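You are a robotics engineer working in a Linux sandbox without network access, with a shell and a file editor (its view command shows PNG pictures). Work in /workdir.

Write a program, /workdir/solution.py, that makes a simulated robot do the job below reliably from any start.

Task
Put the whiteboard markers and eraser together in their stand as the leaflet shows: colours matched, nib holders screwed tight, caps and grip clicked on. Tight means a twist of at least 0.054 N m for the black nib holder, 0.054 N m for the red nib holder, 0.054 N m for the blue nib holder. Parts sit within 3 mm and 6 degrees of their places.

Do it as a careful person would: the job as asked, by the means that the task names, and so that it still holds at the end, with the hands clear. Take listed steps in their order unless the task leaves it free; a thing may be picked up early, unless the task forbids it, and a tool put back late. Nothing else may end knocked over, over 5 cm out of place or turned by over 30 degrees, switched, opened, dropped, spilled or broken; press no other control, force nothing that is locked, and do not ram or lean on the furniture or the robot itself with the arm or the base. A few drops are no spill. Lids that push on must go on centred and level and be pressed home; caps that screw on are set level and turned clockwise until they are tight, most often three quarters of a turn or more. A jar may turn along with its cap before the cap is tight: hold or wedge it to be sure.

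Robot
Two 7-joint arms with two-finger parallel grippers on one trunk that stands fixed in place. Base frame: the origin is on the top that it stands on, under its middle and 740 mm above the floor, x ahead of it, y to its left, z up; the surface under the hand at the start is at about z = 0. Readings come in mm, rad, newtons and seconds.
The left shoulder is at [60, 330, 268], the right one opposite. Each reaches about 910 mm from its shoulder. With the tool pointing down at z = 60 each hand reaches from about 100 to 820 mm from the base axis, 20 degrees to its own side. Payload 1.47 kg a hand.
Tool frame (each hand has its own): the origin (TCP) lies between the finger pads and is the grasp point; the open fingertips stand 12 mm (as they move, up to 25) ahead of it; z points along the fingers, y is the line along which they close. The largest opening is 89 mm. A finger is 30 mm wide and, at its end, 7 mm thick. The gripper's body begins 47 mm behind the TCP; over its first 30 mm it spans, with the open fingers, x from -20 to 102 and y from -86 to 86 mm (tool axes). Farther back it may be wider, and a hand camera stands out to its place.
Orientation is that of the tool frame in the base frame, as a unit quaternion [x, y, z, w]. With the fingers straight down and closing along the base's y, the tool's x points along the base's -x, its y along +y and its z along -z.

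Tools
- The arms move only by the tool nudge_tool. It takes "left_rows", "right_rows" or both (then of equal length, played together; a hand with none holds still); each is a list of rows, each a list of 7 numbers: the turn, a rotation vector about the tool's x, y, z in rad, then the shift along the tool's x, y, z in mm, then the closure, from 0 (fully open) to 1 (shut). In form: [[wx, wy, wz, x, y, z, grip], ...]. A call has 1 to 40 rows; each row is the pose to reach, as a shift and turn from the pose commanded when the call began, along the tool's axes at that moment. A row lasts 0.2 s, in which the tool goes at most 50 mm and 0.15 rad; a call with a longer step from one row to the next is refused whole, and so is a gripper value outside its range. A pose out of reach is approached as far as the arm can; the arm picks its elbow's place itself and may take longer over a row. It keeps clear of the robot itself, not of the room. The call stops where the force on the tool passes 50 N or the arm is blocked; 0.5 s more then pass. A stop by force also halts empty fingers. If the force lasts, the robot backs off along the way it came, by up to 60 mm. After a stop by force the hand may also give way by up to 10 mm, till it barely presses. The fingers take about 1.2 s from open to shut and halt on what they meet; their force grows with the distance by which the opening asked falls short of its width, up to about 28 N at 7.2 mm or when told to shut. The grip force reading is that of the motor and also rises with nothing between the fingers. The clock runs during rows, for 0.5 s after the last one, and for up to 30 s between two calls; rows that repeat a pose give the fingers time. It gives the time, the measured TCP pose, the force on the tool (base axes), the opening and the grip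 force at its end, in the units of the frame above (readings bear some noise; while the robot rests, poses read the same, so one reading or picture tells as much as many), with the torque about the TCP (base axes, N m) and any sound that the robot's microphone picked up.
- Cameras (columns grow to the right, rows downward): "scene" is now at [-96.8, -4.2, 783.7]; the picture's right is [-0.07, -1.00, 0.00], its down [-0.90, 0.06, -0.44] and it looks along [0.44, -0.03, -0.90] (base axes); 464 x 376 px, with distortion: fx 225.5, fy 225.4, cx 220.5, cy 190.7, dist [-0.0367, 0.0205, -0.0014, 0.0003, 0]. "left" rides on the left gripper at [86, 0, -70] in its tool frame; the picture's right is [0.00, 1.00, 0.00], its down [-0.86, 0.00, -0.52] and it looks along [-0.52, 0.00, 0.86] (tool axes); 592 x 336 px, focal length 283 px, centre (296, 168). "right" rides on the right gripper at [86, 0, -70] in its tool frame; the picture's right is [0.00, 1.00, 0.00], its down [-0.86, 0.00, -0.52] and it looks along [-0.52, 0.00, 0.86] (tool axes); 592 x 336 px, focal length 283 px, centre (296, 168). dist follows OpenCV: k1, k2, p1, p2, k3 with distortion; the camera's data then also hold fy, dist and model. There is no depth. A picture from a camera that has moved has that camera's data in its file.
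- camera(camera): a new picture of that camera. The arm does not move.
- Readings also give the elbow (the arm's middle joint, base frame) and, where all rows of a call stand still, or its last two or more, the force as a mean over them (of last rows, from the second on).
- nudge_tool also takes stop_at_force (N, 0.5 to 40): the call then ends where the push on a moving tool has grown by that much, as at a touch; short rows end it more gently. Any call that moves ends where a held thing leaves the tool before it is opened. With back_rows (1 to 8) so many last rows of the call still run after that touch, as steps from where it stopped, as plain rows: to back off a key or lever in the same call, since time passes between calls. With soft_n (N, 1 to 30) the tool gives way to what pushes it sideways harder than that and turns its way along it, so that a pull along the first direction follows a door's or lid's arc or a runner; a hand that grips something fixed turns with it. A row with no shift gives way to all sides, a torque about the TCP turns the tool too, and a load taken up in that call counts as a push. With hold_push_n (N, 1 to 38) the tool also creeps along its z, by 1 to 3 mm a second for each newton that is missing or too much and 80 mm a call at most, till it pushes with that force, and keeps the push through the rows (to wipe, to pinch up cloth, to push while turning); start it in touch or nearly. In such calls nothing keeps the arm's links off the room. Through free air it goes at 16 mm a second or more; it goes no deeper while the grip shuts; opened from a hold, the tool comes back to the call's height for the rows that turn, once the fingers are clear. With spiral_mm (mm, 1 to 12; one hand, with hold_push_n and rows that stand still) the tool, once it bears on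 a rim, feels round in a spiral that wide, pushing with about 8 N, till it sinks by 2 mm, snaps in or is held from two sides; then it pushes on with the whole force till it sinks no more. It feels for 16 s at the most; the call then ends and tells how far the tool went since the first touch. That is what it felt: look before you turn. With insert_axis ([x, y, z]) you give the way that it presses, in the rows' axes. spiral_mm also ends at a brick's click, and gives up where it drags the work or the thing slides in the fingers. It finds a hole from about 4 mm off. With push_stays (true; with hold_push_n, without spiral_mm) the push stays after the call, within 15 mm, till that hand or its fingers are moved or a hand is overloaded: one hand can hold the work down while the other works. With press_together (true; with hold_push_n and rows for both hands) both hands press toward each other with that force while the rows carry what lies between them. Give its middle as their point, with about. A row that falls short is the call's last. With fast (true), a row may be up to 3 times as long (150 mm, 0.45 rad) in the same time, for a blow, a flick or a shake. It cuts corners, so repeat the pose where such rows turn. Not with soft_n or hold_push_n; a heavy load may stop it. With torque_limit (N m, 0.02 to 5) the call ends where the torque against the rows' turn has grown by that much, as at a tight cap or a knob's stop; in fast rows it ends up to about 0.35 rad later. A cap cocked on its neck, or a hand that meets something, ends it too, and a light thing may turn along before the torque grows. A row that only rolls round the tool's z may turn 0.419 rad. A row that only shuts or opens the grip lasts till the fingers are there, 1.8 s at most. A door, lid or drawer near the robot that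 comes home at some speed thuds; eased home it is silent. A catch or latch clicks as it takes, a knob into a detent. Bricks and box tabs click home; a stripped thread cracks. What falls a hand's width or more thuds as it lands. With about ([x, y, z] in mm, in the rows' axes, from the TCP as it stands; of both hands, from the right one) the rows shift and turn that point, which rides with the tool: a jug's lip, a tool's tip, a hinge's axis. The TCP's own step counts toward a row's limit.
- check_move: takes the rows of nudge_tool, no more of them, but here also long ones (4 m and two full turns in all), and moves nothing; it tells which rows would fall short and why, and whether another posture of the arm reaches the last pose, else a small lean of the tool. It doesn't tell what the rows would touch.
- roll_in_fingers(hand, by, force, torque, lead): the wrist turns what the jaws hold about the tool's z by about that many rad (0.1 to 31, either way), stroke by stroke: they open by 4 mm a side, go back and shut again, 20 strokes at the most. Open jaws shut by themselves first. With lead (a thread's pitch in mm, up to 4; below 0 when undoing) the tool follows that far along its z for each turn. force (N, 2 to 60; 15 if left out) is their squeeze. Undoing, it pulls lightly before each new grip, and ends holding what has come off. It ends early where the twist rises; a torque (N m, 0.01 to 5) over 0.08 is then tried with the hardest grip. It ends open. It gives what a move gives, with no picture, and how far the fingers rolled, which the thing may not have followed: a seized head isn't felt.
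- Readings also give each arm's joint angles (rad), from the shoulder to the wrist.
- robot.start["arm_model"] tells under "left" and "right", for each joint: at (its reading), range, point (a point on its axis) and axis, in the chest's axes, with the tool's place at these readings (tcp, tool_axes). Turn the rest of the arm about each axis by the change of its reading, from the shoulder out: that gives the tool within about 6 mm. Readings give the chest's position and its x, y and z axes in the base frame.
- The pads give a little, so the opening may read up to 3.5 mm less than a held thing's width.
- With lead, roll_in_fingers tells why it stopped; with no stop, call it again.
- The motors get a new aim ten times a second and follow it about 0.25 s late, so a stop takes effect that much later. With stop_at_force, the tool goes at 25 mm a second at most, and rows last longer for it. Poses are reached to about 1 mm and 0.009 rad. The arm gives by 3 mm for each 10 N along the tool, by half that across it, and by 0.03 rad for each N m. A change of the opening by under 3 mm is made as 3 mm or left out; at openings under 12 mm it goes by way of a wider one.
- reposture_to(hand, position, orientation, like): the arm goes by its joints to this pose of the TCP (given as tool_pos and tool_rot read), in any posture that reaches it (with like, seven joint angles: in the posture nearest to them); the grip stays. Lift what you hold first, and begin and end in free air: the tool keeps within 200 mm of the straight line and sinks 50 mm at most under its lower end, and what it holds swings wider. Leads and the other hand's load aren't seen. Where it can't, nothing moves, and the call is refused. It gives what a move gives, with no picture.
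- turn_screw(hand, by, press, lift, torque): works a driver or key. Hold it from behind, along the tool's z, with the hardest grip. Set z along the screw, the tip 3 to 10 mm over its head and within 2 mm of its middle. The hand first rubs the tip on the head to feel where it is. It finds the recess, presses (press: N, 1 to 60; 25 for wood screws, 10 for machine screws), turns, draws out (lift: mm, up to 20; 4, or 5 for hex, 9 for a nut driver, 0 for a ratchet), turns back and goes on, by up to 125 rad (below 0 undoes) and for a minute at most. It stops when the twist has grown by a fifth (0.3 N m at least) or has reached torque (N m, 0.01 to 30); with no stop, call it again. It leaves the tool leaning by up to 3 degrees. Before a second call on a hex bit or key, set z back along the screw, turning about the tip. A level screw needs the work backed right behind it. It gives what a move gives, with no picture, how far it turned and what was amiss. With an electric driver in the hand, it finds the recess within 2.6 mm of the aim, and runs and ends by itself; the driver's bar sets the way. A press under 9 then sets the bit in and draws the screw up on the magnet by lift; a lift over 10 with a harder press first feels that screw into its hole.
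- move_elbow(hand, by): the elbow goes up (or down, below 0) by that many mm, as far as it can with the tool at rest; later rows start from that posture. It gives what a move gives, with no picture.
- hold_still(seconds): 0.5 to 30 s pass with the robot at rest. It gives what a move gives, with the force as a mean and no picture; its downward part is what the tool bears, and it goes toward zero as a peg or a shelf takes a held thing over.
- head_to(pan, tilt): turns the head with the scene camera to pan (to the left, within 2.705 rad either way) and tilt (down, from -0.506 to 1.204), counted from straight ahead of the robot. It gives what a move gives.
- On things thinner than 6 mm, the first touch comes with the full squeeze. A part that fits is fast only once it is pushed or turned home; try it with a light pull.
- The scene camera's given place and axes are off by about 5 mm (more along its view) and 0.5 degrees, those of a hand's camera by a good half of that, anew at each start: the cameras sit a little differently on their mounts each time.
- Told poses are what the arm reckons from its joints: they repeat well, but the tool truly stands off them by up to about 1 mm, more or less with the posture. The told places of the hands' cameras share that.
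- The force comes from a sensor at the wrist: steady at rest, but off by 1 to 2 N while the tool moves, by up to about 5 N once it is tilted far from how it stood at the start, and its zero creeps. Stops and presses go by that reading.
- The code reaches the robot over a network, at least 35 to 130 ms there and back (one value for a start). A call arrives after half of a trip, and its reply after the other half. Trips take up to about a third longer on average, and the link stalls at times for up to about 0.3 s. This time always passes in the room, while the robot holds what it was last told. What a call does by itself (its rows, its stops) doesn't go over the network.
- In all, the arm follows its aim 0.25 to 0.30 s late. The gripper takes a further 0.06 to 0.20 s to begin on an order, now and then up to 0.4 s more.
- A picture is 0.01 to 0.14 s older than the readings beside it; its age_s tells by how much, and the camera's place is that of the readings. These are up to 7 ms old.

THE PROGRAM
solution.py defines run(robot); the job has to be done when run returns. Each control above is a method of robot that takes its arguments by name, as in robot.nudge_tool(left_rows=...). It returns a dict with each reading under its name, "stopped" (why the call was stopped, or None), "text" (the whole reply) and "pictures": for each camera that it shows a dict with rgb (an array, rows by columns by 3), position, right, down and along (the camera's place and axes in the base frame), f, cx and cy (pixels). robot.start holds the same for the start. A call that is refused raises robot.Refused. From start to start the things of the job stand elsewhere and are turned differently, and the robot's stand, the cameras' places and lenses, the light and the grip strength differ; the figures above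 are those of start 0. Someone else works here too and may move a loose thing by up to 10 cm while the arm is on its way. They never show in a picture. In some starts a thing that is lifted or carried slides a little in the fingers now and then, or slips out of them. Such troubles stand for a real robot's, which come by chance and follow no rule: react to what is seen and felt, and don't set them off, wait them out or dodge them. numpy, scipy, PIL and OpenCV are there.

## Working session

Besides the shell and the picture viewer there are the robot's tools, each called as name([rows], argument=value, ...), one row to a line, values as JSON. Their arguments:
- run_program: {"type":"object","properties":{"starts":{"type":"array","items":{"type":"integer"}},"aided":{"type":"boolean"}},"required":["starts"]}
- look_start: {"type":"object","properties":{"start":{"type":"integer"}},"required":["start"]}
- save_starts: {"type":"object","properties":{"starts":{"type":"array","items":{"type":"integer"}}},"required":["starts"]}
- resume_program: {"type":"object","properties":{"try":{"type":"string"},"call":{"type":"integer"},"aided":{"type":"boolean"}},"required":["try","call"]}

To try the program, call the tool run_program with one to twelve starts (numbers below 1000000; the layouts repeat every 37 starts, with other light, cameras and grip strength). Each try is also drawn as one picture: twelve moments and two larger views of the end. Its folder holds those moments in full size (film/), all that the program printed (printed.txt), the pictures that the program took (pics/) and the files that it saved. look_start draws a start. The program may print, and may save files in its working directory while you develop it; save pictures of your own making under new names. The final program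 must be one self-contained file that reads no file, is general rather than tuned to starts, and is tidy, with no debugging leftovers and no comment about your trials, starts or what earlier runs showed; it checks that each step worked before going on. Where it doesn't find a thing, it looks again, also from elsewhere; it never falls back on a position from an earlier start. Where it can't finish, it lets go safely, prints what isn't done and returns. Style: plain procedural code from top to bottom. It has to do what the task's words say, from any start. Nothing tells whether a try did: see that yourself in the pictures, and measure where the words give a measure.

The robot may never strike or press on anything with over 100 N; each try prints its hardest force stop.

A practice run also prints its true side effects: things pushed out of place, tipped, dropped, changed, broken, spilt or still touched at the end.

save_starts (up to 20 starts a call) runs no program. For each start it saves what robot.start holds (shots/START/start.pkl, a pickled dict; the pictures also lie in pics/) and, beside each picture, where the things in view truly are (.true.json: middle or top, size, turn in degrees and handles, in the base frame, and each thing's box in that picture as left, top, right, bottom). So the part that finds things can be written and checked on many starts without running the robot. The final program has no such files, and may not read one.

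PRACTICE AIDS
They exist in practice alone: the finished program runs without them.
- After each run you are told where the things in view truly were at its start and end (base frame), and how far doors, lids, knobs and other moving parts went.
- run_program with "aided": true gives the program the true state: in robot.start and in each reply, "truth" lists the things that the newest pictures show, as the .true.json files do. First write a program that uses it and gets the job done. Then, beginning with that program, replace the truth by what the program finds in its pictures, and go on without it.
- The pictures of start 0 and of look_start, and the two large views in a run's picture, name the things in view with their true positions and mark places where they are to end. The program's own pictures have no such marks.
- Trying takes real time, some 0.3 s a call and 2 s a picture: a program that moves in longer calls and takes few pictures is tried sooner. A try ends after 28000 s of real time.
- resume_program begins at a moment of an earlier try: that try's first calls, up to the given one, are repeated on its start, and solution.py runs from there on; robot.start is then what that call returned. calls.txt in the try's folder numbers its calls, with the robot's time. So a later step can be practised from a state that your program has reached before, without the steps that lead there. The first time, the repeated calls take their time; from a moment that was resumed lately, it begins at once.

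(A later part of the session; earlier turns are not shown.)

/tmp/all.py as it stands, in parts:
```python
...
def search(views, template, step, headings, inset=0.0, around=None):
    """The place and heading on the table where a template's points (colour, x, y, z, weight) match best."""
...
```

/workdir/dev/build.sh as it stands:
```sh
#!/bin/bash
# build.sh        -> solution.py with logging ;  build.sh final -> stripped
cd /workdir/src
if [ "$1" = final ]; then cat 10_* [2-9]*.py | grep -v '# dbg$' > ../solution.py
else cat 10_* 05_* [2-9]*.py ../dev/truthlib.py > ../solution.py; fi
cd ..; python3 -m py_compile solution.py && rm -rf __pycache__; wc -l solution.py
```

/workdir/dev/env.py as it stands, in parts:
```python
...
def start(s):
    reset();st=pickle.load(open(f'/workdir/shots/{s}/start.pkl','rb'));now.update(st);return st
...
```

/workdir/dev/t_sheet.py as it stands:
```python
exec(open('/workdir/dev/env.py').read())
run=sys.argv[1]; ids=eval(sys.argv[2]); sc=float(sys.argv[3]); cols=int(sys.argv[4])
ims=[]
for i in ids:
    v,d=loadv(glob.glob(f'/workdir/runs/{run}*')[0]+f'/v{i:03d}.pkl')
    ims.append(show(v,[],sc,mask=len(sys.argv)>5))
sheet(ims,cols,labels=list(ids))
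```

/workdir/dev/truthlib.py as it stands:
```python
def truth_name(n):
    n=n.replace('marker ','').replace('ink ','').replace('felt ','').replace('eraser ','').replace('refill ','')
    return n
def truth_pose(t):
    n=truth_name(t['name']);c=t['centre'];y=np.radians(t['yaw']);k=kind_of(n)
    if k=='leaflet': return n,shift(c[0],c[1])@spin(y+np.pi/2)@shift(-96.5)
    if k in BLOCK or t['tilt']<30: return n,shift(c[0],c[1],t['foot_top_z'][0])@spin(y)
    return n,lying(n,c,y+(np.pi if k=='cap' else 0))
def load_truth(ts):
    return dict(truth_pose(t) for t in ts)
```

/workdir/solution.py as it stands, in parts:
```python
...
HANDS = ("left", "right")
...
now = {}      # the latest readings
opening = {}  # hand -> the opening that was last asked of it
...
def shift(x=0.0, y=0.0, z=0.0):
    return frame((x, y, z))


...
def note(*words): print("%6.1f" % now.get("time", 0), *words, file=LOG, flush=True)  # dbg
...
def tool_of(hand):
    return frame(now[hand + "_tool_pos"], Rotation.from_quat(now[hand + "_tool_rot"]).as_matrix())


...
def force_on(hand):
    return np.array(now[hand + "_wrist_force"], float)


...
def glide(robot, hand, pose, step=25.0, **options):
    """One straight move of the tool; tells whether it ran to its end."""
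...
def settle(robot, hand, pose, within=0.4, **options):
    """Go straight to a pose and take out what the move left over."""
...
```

```bash
cd /workdir; cat > dev/lg.sh <<'E'
#!/bin/bash
# lg.sh run start from to [exclude]
awk -v a=${3:-0} -v b=${4:-99999} '$1>=a && $1<=b' /workdir/runs/$1_start$2/log.txt | grep -v "^ *[0-9.]* *\(${5:-bear\|hard\|turned\|stroke\|picture\|gate\|=====}\)" | sed 's/np.float64//g; s/  */ /g; s/stopped in row [0-9]* //; s/; the commanded pose is now the measured one//; s/nudge_tool//' | cut -c1-${W:-130} | awk '{k=$2 $3 $4; if(k==p && $2=="find"){n++; next} if(n) print "   (+" n ")"; n=0; p=k; print}'
E
dev/lg.sh 019 5 | grep -n "" | sed -n '8,200p' | cut -d: -f2- | grep -v "plan.*\(barrel\|cartridge\)\|gripped.*\(barrel\|cartridge\)" | head -70
```

```text
 21.1 not arrived left [ 1.11 0.47 0.31 1.37 -0.08 0.98 -0.17] [ 0.73 0.1 0.27 1.79 0. 1.07 -0.07]
 21.1 find 1 blue nib holder spot [550. -25. 10.] unseen 1297
   (+3)
 67.1 down barrel 3.5 False [-0.71 -0.55 27.4 ] [ 0. -0.1 0.2] 20.3
 68.2 down barrel 6 False [-0.61 -0.95 27.4 ] [-0.2 0.1 0.4] 20.3
 74.8 *  (left hand): it sank and bears again, or is held from two sides []
 74.8 spiral barrel [ 1.19 0.85 -0.7 ] [0.4 0.3 0.6] .0, 0.0], [0.0, 1.0, 0.0], [0.0, 0.0, 1.0]] head pan, tilt: [-0.082, 1.124] (
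 76.2 down barrel 8 False [ 1.29 0.15 -0.7 ] [0.1 0.2 0.5] 20.3
 105.2 down barrel 3.5 False [-0.03 -0.28 23.6 ] [ 0.1 -0.4 0.8] 20.7
 106.3 down barrel 6 False [ 0.17 -0.48 23.5 ] [ 0.2 -0.4 0.6] 20.7
 107.5 down barrel 8 False [-0.03 -0.78 23.5 ] [ 0.9 -0.2 0.4] 20.7
 108.8 down barrel 8 False [ 0.27 -0.78 23.5 ] [ 0. -0.6 0.7] 20.7
 116.2 down barrel 3.5 False [ 0.27 -0.08 23.5 ] [-0.1 -0.2 0.3] 20.7
 117.3 down barrel 6 False [ 0.27 -0.28 23.5 ] [0.3 0.2 0.6] 20.7
 120.7 down barrel 8 False [ 0.17 0.02 -0.4 ] [ 0.5 -0.3 0.5] 20.7
 143.9 down barrel 3.5 False [ 0.14 -0.41 26.3 ] [ 0. -0.3 -0.3] 20.7
 147.3 down barrel 6 False [ 0.14 -0.51 -0.3 ] [ 0.6 -0.1 0.4] 20.7
 172.6 down cartridge 3.5 False [-0.71 -0.65 69.76] [-0.2 0. 1. ] 12.0
 173.8 down cartridge 6 False [-0.61 -1.15 69.76] [-0.2 0.2 1. ] 12.0
 191.1 spiral cartridge [ 1.89 -1.65 69.26] [-1.6 0.7 8.6] 8, -4.189] the left tool went since the first touch: [2.4, -0.2, -0.5] 
 198.2 down cartridge 8 True [2.19 0.75 0.56] [-0.2 -0.3 0. ] 12.0
 227.6 down cartridge 3.5 False [-0.13 -0.28 69.46] [0.2 0. 0.9] 11.6
 228.8 down cartridge 6 False [ 0.07 -0.88 69.76] [-0.1 -0.2 1.1] 11.6
 246.0 spiral cartridge [ 0.57 -3.68 68.76] [1. 1.9 8.4] 3, -4.014] the left tool went since the first touch: [0.6, -2.5, -0.7] ch
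 248.3 down cartridge 8 False [ 0.27 -3.28 69.26] [0.5 0.2 1.1] 11.6
 249.6 down cartridge 8 False [ 0.67 -2.88 69.36] [0. 0.2 1.8] 11.6
 255.9 down cartridge 3.5 False [ 0.07 -0.58 69.06] [-0.4 -0.1 1. ] 11.6
 257.2 down cartridge 6 False [ 0.57 -0.78 69.06] [ 0. -0.1 1. ] 11.6
 274.5 hold red cartridge [ 2.13 0.25 -2.13] 2 w 11.6 
 274.5 spiral cartridge [ 0.57 -0.28 67.86] [-0.5 -0.3 8.7] 93, -4.014] the left tool went since the first touch: [0.6, 0.9, -0.8]
 276.7 down cartridge 8 False [-0.03 -0.18 68.36] [-0.1 -0.2 1.2] 11.6
 278.1 down cartridge 8 False [-0.33 -0.38 68.26] [-0.1 0.3 1.1] 11.6
 284.5 down cartridge 3.5 False [ 0.47 -0.38 68.36] [-0.1 0. 0.5] 11.6
 286.0 down cartridge 6 False [ 0.17 -0.28 68.36] [-0.2 -0.1 1.1] 11.6
 303.2 hold red cartridge [ 2.07 -0.06 -2.72] 2 w 12.0 
 303.2 spiral cartridge [-4.13 1.72 67.26] [ 0.3 -1.1 7.8] 7, -4.014] the left tool went since the first touch: [-4.4, 2.9, -1.0] 
 304.1 hold red cartridge [ 2.22 -0.08 -2.55] 3 w 12.0 
 305.5 hold red cartridge [ 2.05 0.25 -2.44] 3 w 12.0 
 305.5 down cartridge 8 False [-4.53 2.42 67.56] [-0.2 0.1 1.1] 12.0
 306.8 hold red cartridge [ 1.65 0.2 -2.54] 3 w 12.0 
 306.8 down cartridge 8 False [-4.73 3.02 67.46] [0. 0.2 1.4] 12.0
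 307.6 hold red cartridge [ 2.33 -0.27 -2.24] 3 w 12.0 
 308.6 hold red cartridge [ 1.39 0.16 -2.75] 3 w 12.0 
 321.7 laid red cartridge [260. 230. 0.]
 367.4 down cartridge 3.5 True [-0.43 -0.38 0.16] [-0.4 0.2 0.2] 12.0
 412.5 down cartridge 3.5 True [ 0.04 0.49 -0.04] [0.3 0.1 0.3] 12.0
 416.5 plan black nib holder left (0.2, (0.47), (0.87))
 428.3 gripped black nib holder left 21.3 [ 0.29 -0.36 0.19] [-0.4 -1.1 0.8]
 442.6 down nib holder 3.5 False [-0.22 -0.46 -0.47] [-0.2 -0.1 1.2] 21.3
 545.3 screwed black nib holder True [('barrel', 32.0, [8.0, 94.0], 0), ('holder', -170.0, [88.0, 132.0], 0)]
 546.9 plan red nib holder right (0.2, (0.56), (0.82))
 572.7 gripped red nib holder right 20.7 [-0.17 -0.5 -0.21] [-0.2 0.2 0.2]
 587.0 down nib holder 3.5 False [-0.21 -0.14 -0.37] [-0.4 0.1 1.1] 20.7
 690.2 screwed red nib holder True [('barrel', 52.0, [8.0, 94.0], 0), ('holder', -158.0, [88.0, 132.0], 0)]
 691.9 plan blue nib holder left (0.6, (1.85), (1.02))
 718.8 gripped blue nib holder right 20.7 [0.24 0.22 0.45] [-0.4 2.5 0.3]
 737.0 laid blue nib holder [100.97 173.46 14.79]
 737.0 plan blue nib holder right (0.0, (0.48), (0.73))
 744.6 moved blue nib holder [100.97 173.46 14.79] [ 94.03 184.03 14.79]
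 744.6 plan blue nib holder right (0.2, (0.38), (0.8))
 753.6 gripped blue nib holder right 21.7 [-0.15 0.05 -0.21] [ 0. -0.5 0.5]
 767.6 down nib holder 3.5 False [-0.63 0.23 1.33] [ 0.2 -0.3 0.9] 21.3
 789.8 screwed blue nib holder False [('barrel', -131.0, [8.0, 94.0], 0), ('holder', 143.0, [28.0, 62.0], 105)]
 806.9 screwed blue nib holder False [('barrel', -131.0, [8.0, 94.0], 0), ('holder', 143.0, [28.0, 62.0], 105)]
 821.4 screwed blue nib holder False [('barrel', -131.0, [8.0, 94.0], 0), ('holder', 143.0, [28.0, 62.0], 105)]
 839.8 screwed blue nib holder False [('barrel', -131.0, [8.0, 94.0], 0), ('holder', 143.0, [28.0, 62.0], 105)]
 862.4 plan black cap left (0.0, (0.39), (0.62))
 872.6 gripped black cap left 20.7 [-0.42 0.1 -0.31] [0.6 0.3 2. ]
 889.2 down cap 3.5 False [-0.86 -0.46 -1.41] [0.3 0.1 1.6] 20.7
 908.2 press black cap [0.49 0.25 1.3 ] [0.1 0.3 0.6]
```

```bash
cd /workdir; dev/lg.sh 019 8 0 700 | head -130
```

```text
 0.0 calibrate left 0.95 [ 2.28 -2.15 -3.97]
 0.0 calibrate right 0.96 [ 2.57 0.25 -2.38]
 0.0 leaflet 0.85
 0.0 find 16 stand spot [325. 0. 10.] unseen 1769
 7.8 find 4 black nib holder spot [ 500. -125. 10.] unseen 1500
   (+4)
 46.0 find 3 black nib holder spot [525. 25. 10.] unseen 1170
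   (+3)
 63.1 find 1 black nib holder spot [525. 100. 10.] unseen 952
   (+5)
 63.1 plan black barrel right (0.45, (0.83), (0.15))
 89.1 gripped black barrel right 20.8 [-0.29 0.04 0.36] [-0.1 0.1 0.5]
 103.2 down barrel 3.5 False [ 0.67 -0.3 0.46] [-0.4 0.1 0.8] 20.8
 106.5 plan red barrel right (0.0, (0.25), (0.06))
 118.6 gripped red barrel right 20.4 [-0.4 -0.2 0.1] [0. 0. 0.4]
 132.5 down barrel 3.5 False [ 0.39 -0.31 23.8 ] [0.1 0.1 0.1] 20.4
 135.7 down barrel 6 False [ 0.29 -0.81 0. ] [-0.3 0. 1. ] 20.4
 138.9 plan blue barrel right (0.75, (1.27), (0.04))
 147.7 refused reposture_to it found no way there; nothing moved
 147.7 not arrived right [1.28 0.81 0.1 1.11 0.23 1.14 1.78] [0.62 0.37 0.23 1.41 0.12 1.31 0.81]
 147.7 plan blue barrel right (0.75, (1.24), (0.06))
 147.7 refused reposture_to it found no way there; nothing moved
 147.7 not arrived right [ 1.07 0.86 0.47 1.11 -0.07 1.13 1.92] [0.62 0.37 0.23 1.41 0.12 1.31 0.81]
 147.7 plan blue barrel right (0.75, (1.25), (0.06))
 155.9 refused reposture_to it found no way there; nothing moved
 155.9 not arrived right [ 1.52 0.84 -0.31 1.09 0.56 1.21 1.64] [ 1.06 0.6 -0.02 1.25 0.33 1.26 1.23]
 155.9 plan blue barrel right (0.75, (1.42), (0.1))
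 161.1 refused reposture_to it found no way there; nothing moved
 161.1 not arrived right [ 1.7 0.92 -0.69 1.06 0.86 1.32 1.54] [ 1.06 0.6 -0.02 1.25 0.33 1.26 1.23]
 161.1 plan blue barrel left (1.5, (0.52), (0.26))
 188.0 gripped blue barrel left 20.4 [ 0.78 -0.41 0.4 ] [ 0. -0.4 -0.3]
 204.3 down barrel 3.5 False [-0.6 -0.41 26.7 ] [-0.4 0.8 0.6] 20.4
 205.6 down barrel 6 False [-0.5 -0.21 26.4 ] [-0.5 0.5 0. ] 20.4
 221.2 spiral barrel [-7.3 3.09 -0. ] [3.6 1.4 9.7] he left tool went since the first touch: [-6.9, 3.5, 0.1] chest position: [0.1
 226.2 down barrel 8 True [-6.4 2.69 0.1 ] [-0.5 3.4 6.9] 20.4
 231.0 plan black cartridge right (0.0, (0.43), (0.32))
 241.8 off the way left None [-1.87 0.01 0.39 1.39 -0.02 1.6 -1.64] [-1.09 0.01 -0.4 1.39 -0.01 1.6 -1.65]
 259.3 gripped black cartridge right 12.0 [-0.2 0. -0.34] [-0.3 0. 0.3]
 274.9 down cartridge 3.5 False [ 0.45 1.42 69.66] [0.2 0.1 1. ] 12.0
 276.2 down cartridge 6 False [ 0.25 1.22 69.66] [0.2 0. 1.1] 12.0
 293.4 spiral cartridge [ 1.55 -0.78 69.06] [0.5 0.5 7.8] 14] the right tool went since the first touch: [0.5, -2.3, -0.4] chest p
 296.4 down cartridge 8 False [ 0.55 -1.28 69.26] [0.1 0. 1.1] 12.0
 297.8 hold black cartridge [-2.32 -0.55 -0.85] 4 w 12.0 
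 297.8 down cartridge 8 False [ 0.75 -1.38 69.16] [0.1 0.1 1.2] 12.0
 298.6 hold black cartridge [-2.18 0.1 -1.15] 4 w 12.0 
 299.4 hold black cartridge [-2.2 0.26 -1.25] 4 w 12.0 
 300.7 hold black cartridge [-2.36 -0.3 -0.43] 5 w 12.0 
 301.5 hold black cartridge [-2.73 0.03 -0.35] 4 w 12.0 
 302.3 hold black cartridge [-2.92 -0.12 -0.85] 4 w 12.0 
 303.9 hold black cartridge [-2.45 0.06 -0.85] 4 w 12.0 
 303.9 down cartridge 3.5 False [ 0.95 0.02 69.16] [ 0.1 -0.1 0.7] 12.0
 305.2 hold black cartridge [-2.7 0.6 -0.95] 4 w 12.0 
 305.2 down cartridge 6 False [ 0.55 0.32 69.06] [ 0.1 -0.2 0.7] 12.0
 322.4 hold black cartridge [-4.17 0.71 -2.53] 7 w 12.0 
 322.4 spiral cartridge [ 0.95 0.22 67.46] [0.7 0. 6.7] 4] the right tool went since the first touch: [-0.5, -0.3, -1.5] chest pos
 323.2 hold black cartridge [-4.27 0.35 -2.33] 7 w 12.0 
 324.0 hold black cartridge [-4.07 0.91 -2.24] 7 w 12.0 
 325.4 hold black cartridge [-3.93 -0.06 -2.03] 7 w 12.0 
 325.4 down cartridge 8 False [ 0.55 0.02 67.96] [ 0.1 -0.1 0.9] 12.0
 326.9 hold black cartridge [-4.53 0.37 -2.04] 7 w 12.0 
 326.9 down cartridge 8 False [ 1.05 0.02 67.96] [-0.1 -0.4 1.3] 12.0
 327.9 hold black cartridge [-3.97 0.44 -1.63] 7 w 12.0 
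 328.7 hold black cartridge [-4.11 0.61 -2.03] 7 w 12.0 
 330.0 hold black cartridge [-4.36 -0.19 -1.86] 7 w 12.0 
 330.8 hold black cartridge [-3.62 0.68 -2.03] 7 w 12.0 
 331.6 hold black cartridge [-3.77 -0.38 -2.06] 7 w 12.0 
 333.2 hold black cartridge [-4.17 0.11 -1.96] 7 w 12.0 
 333.2 down cartridge 3.5 False [-0.35 0.52 68.06] [ 0.2 -0.1 0.2] 12.0
 334.5 hold black cartridge [-4.57 -0.35 -1.96] 8 w 12.0 
 334.5 down cartridge 6 False [-0.25 0.92 68.06] [0. 0. 0.6] 12.0
 345.4 *  (right hand): it sank and bears again, or is held from two sides []
 345.4 hold black cartridge [-7.64 0.11 -3.14] 13 w 12.0 
 345.4 spiral cartridge [-6.45 -1.88 8.56] [-0.2 0. 0.5] .0, 0.0], [0.0, 1.0, 0.0], [0.0, 0.0, 1.0]] head pan, tilt: [0.161, 1.164
 346.7 hold black cartridge [-7.75 0.07 -3.14] 13 w 12.0 
 346.7 down cartridge 8 False [-6.35 -1.88 8.56] [0. 0. 0.6] 12.0
 350.5 *  None ['heard: thud']
 350.5 plan red cartridge right (0.45, (0.43), (0.23))
 371.6 gripped red cartridge right 12.0 [-0.3 -0.64 -0.18] [0.1 0. 0.3]
 386.5 down cartridge 3.5 False [-0.19 -0.57 65.54] [-0.3 0.1 0.5] 12.0
 387.8 down cartridge 6 False [-0.09 -0.07 65.54] [-0.1 0.2 0.9] 12.0
 405.2 hold red cartridge [-2.18 0.16 -1.9 ] 5 w 12.0 
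 405.2 spiral cartridge [ 1.81 1.63 64.74] [-0.4 -0.8 8.4] .84] the right tool went since the first touch: [1.2, 1.8, -0.8] chest 
 406.1 hold red cartridge [-2.78 0.3 -2.1 ] 5 w 12.0 
 406.9 hold red cartridge [-2.49 1.04 -1.9 ] 5 w 12.0 
 408.3 hold red cartridge [-2.88 0.41 -2.02] 5 w 12.0 
 408.3 down cartridge 8 False [ 0.71 1.83 64.84] [0. 0.1 1.1] 12.0
 409.7 hold red cartridge [-2.48 0.22 -1.88] 5 w 12.0 
 409.7 down cartridge 8 False [ 0.91 1.73 64.84] [ 0.1 -0.1 1.4] 12.0
 410.6 hold red cartridge [-3. 1.11 -2.27] 6 w 12.0 
 411.8 hold red cartridge [-2.27 0.05 -1.74] 6 w 12.0 
 412.6 hold red cartridge [-2.71 0.69 -1.64] 5 w 12.0 
 413.4 hold red cartridge [-2.19 0.72 -1.81] 6 w 12.0 
 415.0 hold red cartridge [-2.78 0.26 -1.78] 6 w 12.0 
 415.0 down cartridge 3.5 False [-0.29 0.73 65.04] [-0.2 0. 0.8] 12.0
 416.4 hold red cartridge [-3.05 0.35 -1.87] 6 w 12.0 
 416.4 down cartridge 6 False [ 0.01 0.73 65.04] [-0.1 0.1 0.9] 12.0
 433.6 hold red cartridge [-4.57 -0. -3.8 ] 10 w 12.0 
 433.6 spiral cartridge [ 0.61 1.73 63.64] [ 0.9 -0.8 7.1] .84] the right tool went since the first touch: [0.0, 0.3, -1.3] chest 
 434.4 hold red cartridge [-4.74 -0.42 -3.65] 10 w 12.0 
 435.2 hold red cartridge [-5.22 0.46 -3.58] 10 w 12.0 
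 436.6 hold red cartridge [-5.33 0.15 -3.19] 11 w 12.0 
 436.6 down cartridge 8 False [ 0.61 1.73 63.44] [-0.1 0. -0.2] 12.0
 442.1 hold red cartridge [-7.82 0.42 -5.29] 16 w 12.0 
 442.1 down cartridge 8 False [-1.39 4.73 10.14] [-0.1 -0.1 -0.2] 12.0
 443.3 hold red cartridge [-7.5 -0.02 -4.98] 16 w 12.0 
 444.2 hold red cartridge [-8.18 -0.16 -5.66] 16 w 12.0 
 445.5 hold red cartridge [-8.3 0.06 -5.39] 16 w 12.0 
 446.3 hold red cartridge [-8.4 0.01 -5.09] 16 w 12.0 
 447.1 hold red cartridge [-8.21 0.17 -5.11] 16 w 12.0 
 452.4 hold red cartridge [-8.17 -0.06 -5.11] 16 w 12.0 
 452.4 down cartridge 3.5 False [-0.59 1.14 19.44] [-1.1 1.3 0.3] 12.0
 453.9 hold red cartridge [-7.77 -0.12 -5.68] 16 w 12.0 
 453.9 down cartridge 6 False [-1.39 2.14 13.74] [-2.3 0.7 0.5] 12.0
 454.7 hold red cartridge [-7.76 -0.14 -5.78] 16 w 12.0 
 455.5 hold red cartridge [-7.61 0.01 -5.76] 16 w 12.0 
 456.3 hold red cartridge [-7.92 -0.34 -5.76] 17 w 12.0 
 458.2 hold red cartridge [-7.73 -0.78 -6.1 ] 16 w 12.0 
 458.2 down cartridge 8 False [-3.69 3.54 4.34] [-2.6 2. 1.4] 12.0
 459.0 hold red cartridge [-7.81 -0.87 -5.92] 16 w 12.0 
 459.8 hold red cartridge [-8.07 -0.05 -4.97] 17 w 12.0 
 463.6 plan blue cartridge right (0.45, (0.28), (0.22))
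 478.6 gripped blue cartridge right 12.0 [ 0. 0.06 -0.28] [0.2 0. 0.4]
 491.9 down cartridge 3.5 False [ 1.3 0.8 65.64] [-0.1 0.1 0.8] 12.0
 497.9 down cartridge 6 True [ 0.1 0.2 -0.16] [-0.3 0. 0.3] 12.0
 501.9 find 1 black nib holder spot [325. 0. 10.] unseen 1675
   (+15)
 570.0 plan red nib holder right (0.2, (0.63), (0.8))
 580.5 gripped red nib holder right 20.8 [ 0.35 -0.12 0.49] [ 0.5 0. -0.2]
 582.4 hold red nib holder [-4.7 0.95 2.37] -2 w 20.8 
 584.5 hold red nib holder [-4.68 0.58 2.8 ] -2 w 20.8 reposture_to
```

```bash
cd /workdir; dev/lg.sh 019 5 735 792 "bear" | head -20; dev/lg.sh 019 8 580 2000 | awk '{if($2=="hold"){k=$3 $4; if(k==p){n++; last=$0; next}; p=k} else {if(n) print "  ..." last; n=0; p=""} print}' | head -60; grep "hard" runs/019_start0/log.txt | cut -c1-150 | head -14; n=$(grep -n picture runs/019_start5/log.txt | awk '$2>744{print $4; exit}'); python3 dev/t_sheet.py 019_start5 "range($n,$n+6)" 0.9 3
```

```text
 737.0 laid blue nib holder [100.97 173.46 14.79]
 737.0 plan blue nib holder right (0.0, (0.48), (0.73))
 744.6 picture 36 right
 744.6 moved blue nib holder [100.97 173.46 14.79] [ 94.03 184.03 14.79]
 744.6 plan blue nib holder right (0.2, (0.38), (0.8))
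 748.3 picture 37 right
 753.6 gripped blue nib holder right 21.7 [-0.15 0.05 -0.21] [ 0. -0.5 0.5]
 764.2 picture 38 right
 765.5 gate blue nib holder [-0.13 0.13 -0.17]
 767.6 down nib holder 3.5 False [-0.63 0.23 1.33] [ 0.2 -0.3 0.9] 21.3
 770.7 picture 39 right
 783.0 picture 40 right
 789.8 stroke blue nib holder right 0.0 of 4.1 0.0 [ 0. 0. -0.2] [ 0.82 -0.24 0.48 2.55 0.15 0.82 -1.95] [('barrel', -131.0, [8.0,
 789.8 screwed blue nib holder False [('barrel', -131.0, [8.0, 94.0], 0), ('holder', 143.0, [28.0, 62.0], 105)]
 580.5 gripped red nib holder right 20.8 [ 0.35 -0.12 0.49] [ 0.5 0. -0.2]
 582.4 hold red nib holder [-4.7 0.95 2.37] -2 w 20.8 
  ... 594.3 hold red nib holder [-4.2 0.39 3.16] 4 w 20.8 
 594.3 down nib holder 3.5 False [ 0.41 -0.05 6.63] [ 0.3 -0.2 1.1] 20.8
 595.6 hold red nib holder [-4.94 -0.12 3.37] 3 w 20.8 
 595.6 down nib holder 6 False [ 0.91 -0.05 6.33] [ 0.3 -0.1 1.4] 20.8
 612.8 hold red nib holder [-4.23 -0.14 4.06] 4 w 20.8 
 612.8 spiral nib holder [0.11 2.15 5.93] [ 1. -1. 7.6] 71] the right tool went since the first touch: [-1.3, 2.0, -0.6] chest pos
 613.6 hold red nib holder [-4.37 0.53 3.89] 4 w 20.8 
  ... 615.0 hold red nib holder [-4.24 0.13 3.52] 4 w 20.8 
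 615.0 down nib holder 8 False [-0.19 2.65 5.83] [ 0.4 -0.2 2.3] 20.8
 615.8 hold red nib holder [-3.67 0.12 4.13] 4 w 20.8 
  ... 617.2 hold red nib holder [-4.36 0.21 3.43] 4 w 20.8 
 617.2 down nib holder 8 False [-0.29 2.75 5.93] [ 0.1 -0.2 1.8] 20.8
 618.0 hold red nib holder [-4.22 -0.27 3.67] 4 w 20.8 
  ... 623.4 hold red nib holder [-4.18 0.2 3.29] 2 w 20.8 
 623.4 down nib holder 3.5 False [ 0.64 -0.16 4.73] [ 0.2 -0.2 0.8] 20.8
 624.6 hold red nib holder [-4.19 0.24 3.28] 2 w 20.8 
 624.6 down nib holder 6 False [ 0.54 -0.16 4.73] [0.4 0. 1.4] 20.8
 641.8 hold red nib holder [-2.32 0.09 3.38] 1 w 20.8 
 641.8 spiral nib holder [-1.06 -1.36 1.73] [-0.1 -1. 8.6] ool went since the first touch: [-1.7, -1.3, -2.8] chest position: [0.1
 642.6 hold red nib holder [-2.12 -0.15 3.91] 2 w 20.8 
  ... 644.0 hold red nib holder [-1.69 0.29 3.77] 1 w 20.8 
 644.0 down nib holder 8 False [-0.96 -1.86 2.23] [-0.1 -0.1 1.2] 20.8
 750.7 screwed red nib holder True [('barrel', 29.0, [8.0, 94.0], 0), ('holder', 114.0, [88.0, 132.0], 0)]
 752.3 plan blue nib holder None (0.2, (0.63), (0.8))
 779.0 gripped blue nib holder left 25.6 [-0.5 0.43 -0.5 ] [-0.2 -0.1 0.3]
 782.0 find 1 blue nib holder spot [ 25. -100. 10.] unseen 1680
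 785.3 plan blue nib holder None (0, (0.47), (0.47))
 794.0 find 1 blue nib holder spot [ 75. -100. 10.] unseen 1680
 797.8 plan blue nib holder None (0.6, (0.43), (0.43))
 806.2 find 1 blue nib holder spot [ 75. -100. 10.] unseen 1680
 809.5 plan blue nib holder None (0.6, (0.42), (0.42))
 818.4 touched blue nib holder [-0.36 0.35 3.4 ] [ 0.2 -0.2 0. ]
 821.0 find 1 blue nib holder spot [ 50. -75. 10.] unseen 1680
 827.9 plan blue nib holder None (0.3, (0.38), (0.38))
 841.4 gripped blue nib holder left 20.8 [-0.11 -0.23 0.5 ] [-0.2 -0.2 0.1]
 843.2 hold blue nib holder [ 2.18 -8.72 -0.47] -3 w 20.8 
  ... 854.1 hold blue nib holder [ 2.45 -9.04 -0.85] -3 w 20.8 
 857.1 laid blue nib holder [322.06 -91.15 14.79]
 857.1 plan blue nib holder right (0.0, (0.41), (0.69))
 875.7 moved blue nib holder [322.06 -91.15 14.79] [310.81 -93.41 14.79]
 875.7 plan blue nib holder right (0.0, (0.32), (0.7))
 887.9 gripped blue nib holder right 21.2 [-0.25 -0.24 0.29] [ 0.6 -0.7 -0.1]
 894.2 hold blue nib holder [-0.13 0.57 0.38] 4 w 21.2 reposture_to
  ... 906.0 hold blue nib holder [0.2 0.46 0.53] 6 w 21.2 
 906.0 down nib holder 3.5 False [0.42 0.72 1.98] [0.3 0. 1. ] 21.2
1007.4 screwed blue nib holder True [('barrel', -76.0, [8.0, 94.0], 0), ('holder', 123.0, [88.0, 132.0], 0)]
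1014.2 plan red cap left (0.0, (0.48), (0.58))
1042.7 gripped red cap left 20.8 [-0.34 -0.28 -0.21] [-0.1 -0.4 -0.1]
1056.0 down cap 3.5 False [ 1. -0.34 -0.11] [ 0.1 -0.1 1.2] 20.4
1087.5 press red cap [0.29 0.29 0.9 ] [-0.1 0. 0.9]
1091.6 *  None ['heard: snap']
1105.1 plan blue cap right (0.2, (0.71), (0.64))
1123.5 gripped blue cap right 20.8 [ 0.27 0.38 -0.41] [ 0.6 -0.5 0. ]
1137.0 down cap 3.5 False [ 0.83 0.02 -0.01] [-0.3 0.1 1.5] 20.8
1152.0 press blue cap [0.93 0.47 0.9 ] [0.1 0.1 0.7]
1157.7 *  None ['heard: snap']
1163.1 plan pad left (0.0, (0.36), (0.76))
1190.7 gripped pad left 44.0 [0. 0.1 0.33] [-0.2 -0.6 0.8]
 405.0    hard [-0.   -2.42 -3.38] [-0.4  6.3 31.6] [0.45, 0.09, 0.0] 0.0 [('barrel', -152.0, [7.0, 94.0], 2), ('holder', -165.0, [87.0, 132.0], 2)]
 406.5    hard [-0.6  -2.82 -3.48] [-1.   5.9 31.8] [0.38, 0.14, 0.05] 0.0 [('barrel', -167.0, [7.0, 94.0], 2), ('holder', 177.0, [87.0, 132.0], 2)]
 408.1    hard [-0.1  -4.22 -3.68] [-0.9  6.1 31.2] [0.46, 0.09, 0.07] 0.0 [('barrel', 175.0, [7.0, 94.0], 3), ('holder', 159.0, [87.0, 132.0], 2)]
 412.0    hard [-0.1  -5.92 -3.48] [-0.1  7.3 31.6] [0.4, 0.1, 0.09] 0.0 [('barrel', 157.0, [7.0, 95.0], 4), ('holder', 141.0, [87.0, 133.0], 3)]
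 412.7    hard [-0.8  -6.72 -3.78] [-0.8  7.5 29.7] [0.47, 0.11, 0.14] 0.0 [('barrel', 139.0, [7.0, 95.0], 4), ('holder', 123.0, [87.0, 133.0], 4)]
 415.8    hard [-1.4  -7.42 -3.58] [-0.8  9.6 30.6] [0.4, 0.18, 0.17] 0.0 [('barrel', 122.0, [7.0, 95.0], 4), ('holder', 105.0, [87.0, 133.0], 4)]
 548.9    hard [-0.82 -2.93 -3.68] [-0.8  6.5 31.8] [0.44, 0.1, 0.02] -0.01 [('barrel', 168.0, [7.0, 94.0], 2), ('holder', -158.0, [87.0, 132.0], 2)]
 552.0    hard [-1.12 -4.23 -3.78] [-0.2  7.9 29.8] [0.47, 0.07, 0.06] -0.01 [('barrel', 152.0, [7.0, 95.0], 3), ('holder', -175.0, [87.0, 132.0], 3)]
 553.5    hard [-1.12 -4.53 -3.68] [-0.3  6.3 31.8] [0.41, 0.05, 0.07] -0.01 [('barrel', 134.0, [7.0, 94.0], 3), ('holder', 167.0, [87.0, 132.0], 3)]
 555.9    hard [-0.32 -5.63 -3.48] [-0.8  7.  32.3] [0.39, 0.12, 0.11] -0.01 [('barrel', 116.0, [7.0, 95.0], 3), ('holder', 149.0, [87.0, 133.0], 3)]
 557.4    hard [-1.32 -6.63 -3.78] [-1.2  7.  30.7] [0.44, 0.13, 0.13] -0.01 [('barrel', 98.0, [7.0, 95.0], 4), ('holder', 131.0, [87.0, 133.0], 4)]
```

View /workdir/view/a.png

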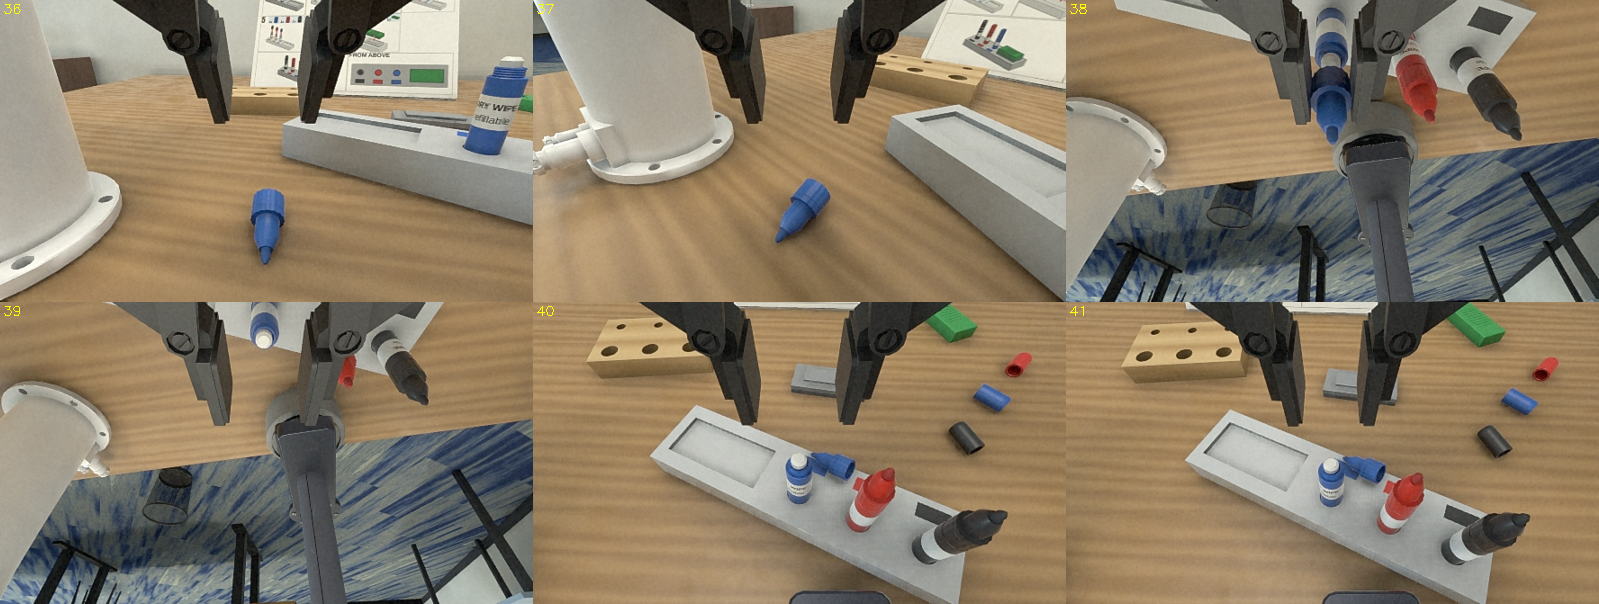

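```bash
cd /workdir; for s in 0 5 8; do grep "stroke\|hard\|screwed" runs/019_start$s/log.txt | python3 -c "
import sys,re
for l in sys.stdin:
    y=re.findall(r\"\('(?:barrel|holder)', (-?[0-9.]+)\",l)
    r=(float(y[1])-float(y[0])+180)%360-180 if len(y)==2 else 999
    w=l.split()
    if w[1]=='hard': print('h%.0f/%s'%(r,re.search(r', (-?[0-9.]+)\] ',l).group(1)),end=' ')
    elif w[1]=='stroke': print('s%.0f'%r,end=' ')
    else: print('=> %.0f'%r)
"; done; for s in 5 8; do grep -n "camera" runs/019_start$s/calls.txt | awk '{printf "%s | ", substr($0,1,34)}' | cut -c1-900; echo; done; head -3 runs/019_start5/calls.txt | cut -c1-200;  grep gate runs/019_start5/log.txt | cut -c1-40 | tr '\n' '|'
```

```text
s-16 s115 s-113 s22 s154 s3 h-13/0.0 h-16/0.05 h-16/0.07 h-16/0.09 h-16/0.14 h-17/0.17 => -15
s33 s168 s-57 s77 s-150 s50 h34/0.02 h33/0.06 h33/0.07 h33/0.11 h33/0.13 => 33
s158 s-62 s79 s-146 s-5 s178 h162/0.07 h157/0.18 h158/0.16 h157/0.11 => 158
s149 s-77 s58 s-165 s-25 s171 h154/0.1 h150/0.17 h149/0.15 => 150
s-86 => -86
s-86 => -86
s-86 => -86
s-86 => -86
s81 s-144 s-7 s129 s-100 s105 h90/0.03 h86/0.14 h86/0.05 h86/0.09 h86/0.11 h86/0.07 => 85
s-161 s-22 s110 s-112 s24 s-142 h-158/0.05 h-162/0.1 h-161/0.1 h-161/0.13 => -161
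6:6 10.8 s camera | 8:8 13.7 s camera | 17:17 32.8 s camera | 24:24 45.6 s camera | 33:33 62.6 s camera | 43:43 79.6 s camera | 46:46 84.0 s camera | 55:55 100.4 s camera | 66:66 111.5 s camera | 75:75 124.1 s camera | 78:78 127.9 s camera | 84:84 139.4 s camera | 92:92 150.7 s camera | 95:95 154.8 s camera | 104:104 168.1 s camera | 115:115 202.3 s camera | 118:118 206.7 s camera | 127:127 223.0 s camera | 139:139 251.4 s camera | 151:151 279.9 s camera | 177:177 341.0 s camera | 188:188 357.9 s camera | 195:195 371.6 s camera | 203:203 386.8 s camera | 214:214 402.6 s camera | 221:221 416.7 s camera | 225:225 422.3 s camera | 234:234 437.5 s camera | 241:241 445.8 s camera | 246:246 457.2 s camera | 328:328 567.5 s camera | 336:336 581.9 s camera | 343:343 590.2 s camera | 350:350 604.6 s camera | 428:428 712.0 s camera | 444:444 744.7 s camera | 447:447 748.4 s camera | 456:456 764.3 

5:5 7.9 s camera | 14:14 22.5 s camera | 20:20 33.7 s camera | 27:27 46.0 s camera | 29:29 48.3 s camera | 39:39 63.2 s camera | 49:49 81.0 s camera | 59:59 96.8 s camera | 66:66 106.5 s camera | 71:71 113.5 s camera | 79:79 127.9 s camera | 87:87 139.0 s camera | 103:103 180.5 s camera | 116:116 199.7 s camera | 133:133 231.1 s camera | 148:148 254.2 s camera | 156:156 269.7 s camera | 169:169 299.5 s camera | 182:182 328.8 s camera | 192:192 350.6 s camera | 198:198 360.7 s camera | 213:213 382.2 s camera | 225:225 410.6 s camera | 237:237 443.4 s camera | 239:239 444.3 s camera | 253:253 463.7 s camera | 257:257 471.1 s camera | 266:266 487.5 s camera | 274:274 502.0 s camera | 277:277 506.3 s camera | 279:279 509.3 s camera | 282:282 512.6 s camera | 286:286 518.2 s camera | 289:289 523.7 s camera | 292:292 527.4 s camera | 301:301 542.5 s camera | 308:308 551.9 s camera | 314:314 56

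1 2.8 s reposture_to
2 4.5 s reposture_to
3 6.9 s reposture_to
  65.6 gate black barrel [ 0.09 -0.05  0| 103.3 gate red barrel [-0.53 -0.08  0.3| 114.4 gate red barrel [-0.33  0.32 -0. | 142.3 gate blue barrel [ 0.44  0.29 -0.| 171.1 gate black cartridge [-0.61 -0.05| 225.9 gate red cartridge [-0.03 -0.18  | 254.4 gate red cartridge [-0.33 -0.48 -| 282.8 gate red cartridge [-0.33 -0.58 -| 360.8 gate red cartridge [-0.83  0.32 -| 405.6 gate blue cartridge [0.54 1.09 0.| 440.4 gate black nib holder [0.38 0.04 | 584.8 gate red nib holder [-0.11 -0.04 | 765.5 gate blue nib holder [-0.13  0.13| 885.5 gate black cap [-0.96  0.24 -0.11| 955.7 gate red cap [-0.29 -0.01 -0.21]|1029.2 gate pad [ 0.02 -1.09  0.93]|1055.6 gate grip [-0.18 -0.09 -0.57]|
```

```bash
cd /workdir; awk '($2>63&&$2<68)||($2>168&&$2<173)||($2>764&&$2<768)' runs/019_start5/calls.txt | tr '\n' '|'; cat > dev/exp_probe.py <<'E'

def run(robot):
    now.update({k: v for k, v in robot.start.items() if k != "pictures"})
    hand = min(HANDS, key=lambda h: tool_of(h)[2, 3]); opening[hand] = 0
    gate = tool_of(hand); out = []
    wide = STEP
    pts = [(x, y) for x in np.arange(-3, 4) * wide for y in np.arange(-3, 4) * wide]
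    pts.sort(key=lambda p: np.hypot(*p))
    for x, y in pts[:37]:
        settle(robot, hand, shift(x, y, TOP) @ gate, 0.3)
        a = tool_of(hand); f = force_on(hand)
        free = glide(robot, hand, shift(x, y, -DEPTH) @ gate, 1.5, stop_at_force=3)
        d = (tool_of(hand) - gate)[:3, 3]
        note("probe", (a - gate)[:2, 3], d, free, force_on(hand) - f); out.append(d)
        glide(robot, hand, shift(z=TOP - d[2]) @ tool_of(hand))
    np.save("probes.npy", np.array(out))
E
dev/build.sh; cp solution.py /tmp/base.py; (cat /tmp/base.py; echo "STEP,TOP,DEPTH=0.8,-1,13"; cat dev/exp_probe.py) > solution.py
```

```text
34 63.8 s nudge_tool|35 64.6 s nudge_tool|36 65.6 s nudge_tool|37 67.1 s nudge_tool|104 168.1 s camera|105 169.4 s nudge_tool|106 170.2 s nudge_tool|107 171.1 s nudge_tool|108 172.6 s nudge_tool|455 764.2 s nudge_tool|456 764.3 s camera|457 765.5 s nudge_tool|458 767.6 s nudge_tool|1579 solution.py
```

resume_program(try="019_start5", call=36, aided=true)

```text
start 5: the program ran to its end; ended at 262 s after 182 calls; force stops 0; side effects: refill black barrel is still touched; picture: runs/020_start5/film.png
truly, at the start (base frame, mm): marker stand middle [166.0, 21.0, 18.0], turned 64.0 degrees; black marker barrel middle [374.0, 229.0, 48.0], turned -86.0 degrees; black ink cartridge middle [434.0, 178.0, 49.0], turned -86.0 degrees; red marker barrel middle [378.0, 174.0, 48.0], turned -86.0 degrees; red ink cartridge middle [426.0, 288.0, 49.0], turned -86.0 degrees; blue marker barrel middle [370.0, 284.0, 48.0], turned -86.0 degrees; blue ink cartridge middle [430.0, 233.0, 49.0], turned -86.0 degrees; felt pad middle [331.0, -21.0, 9.0], turned 79.0 degrees; black nib holder middle [328.0, -121.0, 9.0], turned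 -152.0 degrees; black marker cap middle [235.0, -174.0, 11.0], turned -160.0 degrees; red nib holder middle [410.0, 85.0, 9.0], turned 120.0 degrees; red marker cap middle [362.0, -292.0, 11.0], turned 135.0 degrees; blue nib holder middle [254.0, -328.0, 9.0], turned -148.0 degrees; blue marker cap middle [298.0, -229.0, 11.0], turned 43.0 degrees; eraser grip middle [477.0, -219.0, 10.0], turned 22.0 degrees; refill rack middle [402.0, 231.0, 15.0], turned -86.0 degrees
truly, at the end (base frame, mm): marker stand middle [166.0, 21.0, 18.0], turned 64.0 degrees; black marker barrel middle [107.0, -83.0, 85.0], turned -164.0 degrees; black ink cartridge middle [434.0, 178.0, 49.0], turned -86.0 degrees; red marker barrel middle [378.0, 174.0, 48.0], turned -86.0 degrees; red ink cartridge middle [426.0, 288.0, 49.0], turned -86.0 degrees; blue marker barrel middle [370.0, 284.0, 48.0], turned -86.0 degrees; blue ink cartridge middle [430.0, 233.0, 49.0], turned -86.0 degrees; felt pad middle [331.0, -21.0, 9.0], turned 79.0 degrees; black nib holder middle [328.0, -121.0, 9.0], turned -152.0 degrees; red nib holder middle [410.0, 85.0, 9.0], turned 120.0 degrees; red marker cap middle [362.0, -292.0, 11.0], turned 135.0 degrees; blue nib holder middle [254.0, -328.0, 9.0], turned -148.0 degrees; blue marker cap middle [298.0, -229.0, 11.0], turned 43.0 degrees; eraser grip middle [477.0, -219.0, 10.0], turned 22.0 degrees; refill rack middle [402.0, 231.0, 15.0], turned -86.0 degrees
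```

resume_program(try="019_start5", call=107, aided=true)

```text
start 5: the program ran to its end; ended at 359 s after 183 calls; force stops 0; side effects: refill black ink is still touched; picture: runs/021_start5/film.png
truly, at the start (base frame, mm): marker stand middle [166.0, 21.0, 18.0], turned 64.0 degrees; black marker barrel middle [374.0, 229.0, 48.0], turned -86.0 degrees; black ink cartridge middle [434.0, 178.0, 49.0], turned -86.0 degrees; red marker barrel middle [378.0, 174.0, 48.0], turned -86.0 degrees; red ink cartridge middle [426.0, 288.0, 49.0], turned -86.0 degrees; blue marker barrel middle [370.0, 284.0, 48.0], turned -86.0 degrees; blue ink cartridge middle [430.0, 233.0, 49.0], turned -86.0 degrees; felt pad middle [331.0, -21.0, 9.0], turned 79.0 degrees; black nib holder middle [328.0, -121.0, 9.0], turned -152.0 degrees; black marker cap middle [235.0, -174.0, 11.0], turned -160.0 degrees; red nib holder middle [410.0, 85.0, 9.0], turned 120.0 degrees; red marker cap middle [362.0, -292.0, 11.0], turned 135.0 degrees; blue nib holder middle [254.0, -328.0, 9.0], turned -148.0 degrees; blue marker cap middle [298.0, -229.0, 11.0], turned 43.0 degrees; eraser grip middle [477.0, -219.0, 10.0], turned 22.0 degrees; refill rack middle [402.0, 231.0, 15.0], turned -86.0 degrees
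truly, at the end (base frame, mm): marker stand middle [166.0, 21.0, 18.0], turned 64.0 degrees; black marker barrel middle [107.0, -83.0, 51.0], turned -162.0 degrees; red marker barrel middle [131.0, -31.0, 51.0], turned -174.0 degrees; blue marker barrel middle [157.0, 21.0, 51.0], turned -130.0 degrees; felt pad middle [331.0, -21.0, 9.0], turned 79.0 degrees; black nib holder middle [328.0, -121.0, 9.0], turned -152.0 degrees; black marker cap middle [235.0, -174.0, 11.0], turned -160.0 degrees; red marker cap middle [362.0, -292.0, 11.0], turned 135.0 degrees; blue nib holder middle [254.0, -328.0, 9.0], turned -148.0 degrees; eraser grip middle [477.0, -219.0, 10.0], turned 22.0 degrees
```

```bash
cd /workdir; (cat /tmp/base.py; echo "STEP,TOP,DEPTH=1.3,-1,16"; cat dev/exp_probe.py) > solution.py
```

```text
(no output)
```

resume_program(try="019_start5", call=457, aided=true)

```text
start 5: the program ran to its end; ended at 989 s after 177 calls; force stops 1, the hardest at 50 N; side effects: refill blue nib is still touched; picture: runs/022_start5/film.png
truly, at the start (base frame, mm): marker stand middle [166.0, 21.0, 18.0], turned 64.0 degrees; black marker barrel middle [374.0, 229.0, 48.0], turned -86.0 degrees; black ink cartridge middle [434.0, 178.0, 49.0], turned -86.0 degrees; red marker barrel middle [378.0, 174.0, 48.0], turned -86.0 degrees; red ink cartridge middle [426.0, 288.0, 49.0], turned -86.0 degrees; blue marker barrel middle [370.0, 284.0, 48.0], turned -86.0 degrees; blue ink cartridge middle [430.0, 233.0, 49.0], turned -86.0 degrees; felt pad middle [331.0, -21.0, 9.0], turned 79.0 degrees; black nib holder middle [328.0, -121.0, 9.0], turned -152.0 degrees; black marker cap middle [235.0, -174.0, 11.0], turned -160.0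 degrees; red nib holder middle [410.0, 85.0, 9.0], turned 120.0 degrees; red marker cap middle [362.0, -292.0, 11.0], turned 135.0 degrees; blue nib holder middle [254.0, -328.0, 9.0], turned -148.0 degrees; blue marker cap middle [298.0, -229.0, 11.0], turned 43.0 degrees; eraser grip middle [477.0, -219.0, 10.0], turned 22.0 degrees; refill rack middle [402.0, 231.0, 15.0], turned -86.0 degrees
truly, at the end (base frame, mm): marker stand middle [275.0, 197.0, 18.0], turned 89.0 degrees; black marker barrel middle [265.0, 77.0, 51.0], turned -151.0 degrees; black ink cartridge middle [265.0, 78.0, 56.0], turned -144.0 degrees; red marker barrel middle [266.0, 135.0, 51.0], turned -103.0 degrees; blue marker barrel middle [267.0, 193.0, 51.0], turned -102.0 degrees; blue ink cartridge middle [158.0, 21.0, 44.0], turned -139.0 degrees; felt pad middle [331.0, -21.0, 9.0], turned 79.0 degrees; black nib holder middle [233.0, -44.0, 9.0], turned -98.0 degrees; black marker cap middle [235.0, -174.0, 11.0], turned -160.0 degrees; red nib holder middle [179.0, -29.0, 22.0], turned -12.0 degrees; red marker cap middle [362.0, -292.0, 11.0], turned 135.0 degrees; blue nib holder middle [160.0, 22.0, 123.0], turned 0.0 degrees; blue marker cap middle [298.0, -229.0, 11.0], turned 43.0 degrees; eraser grip middle [477.0, -219.0, 10.0], turned 22.0 degrees; refill rack middle [401.0, 231.0, 15.0], turned -86.0 degrees; leaflet middle [617.0, 69.0, 133.0], turned -93.0 degrees
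```

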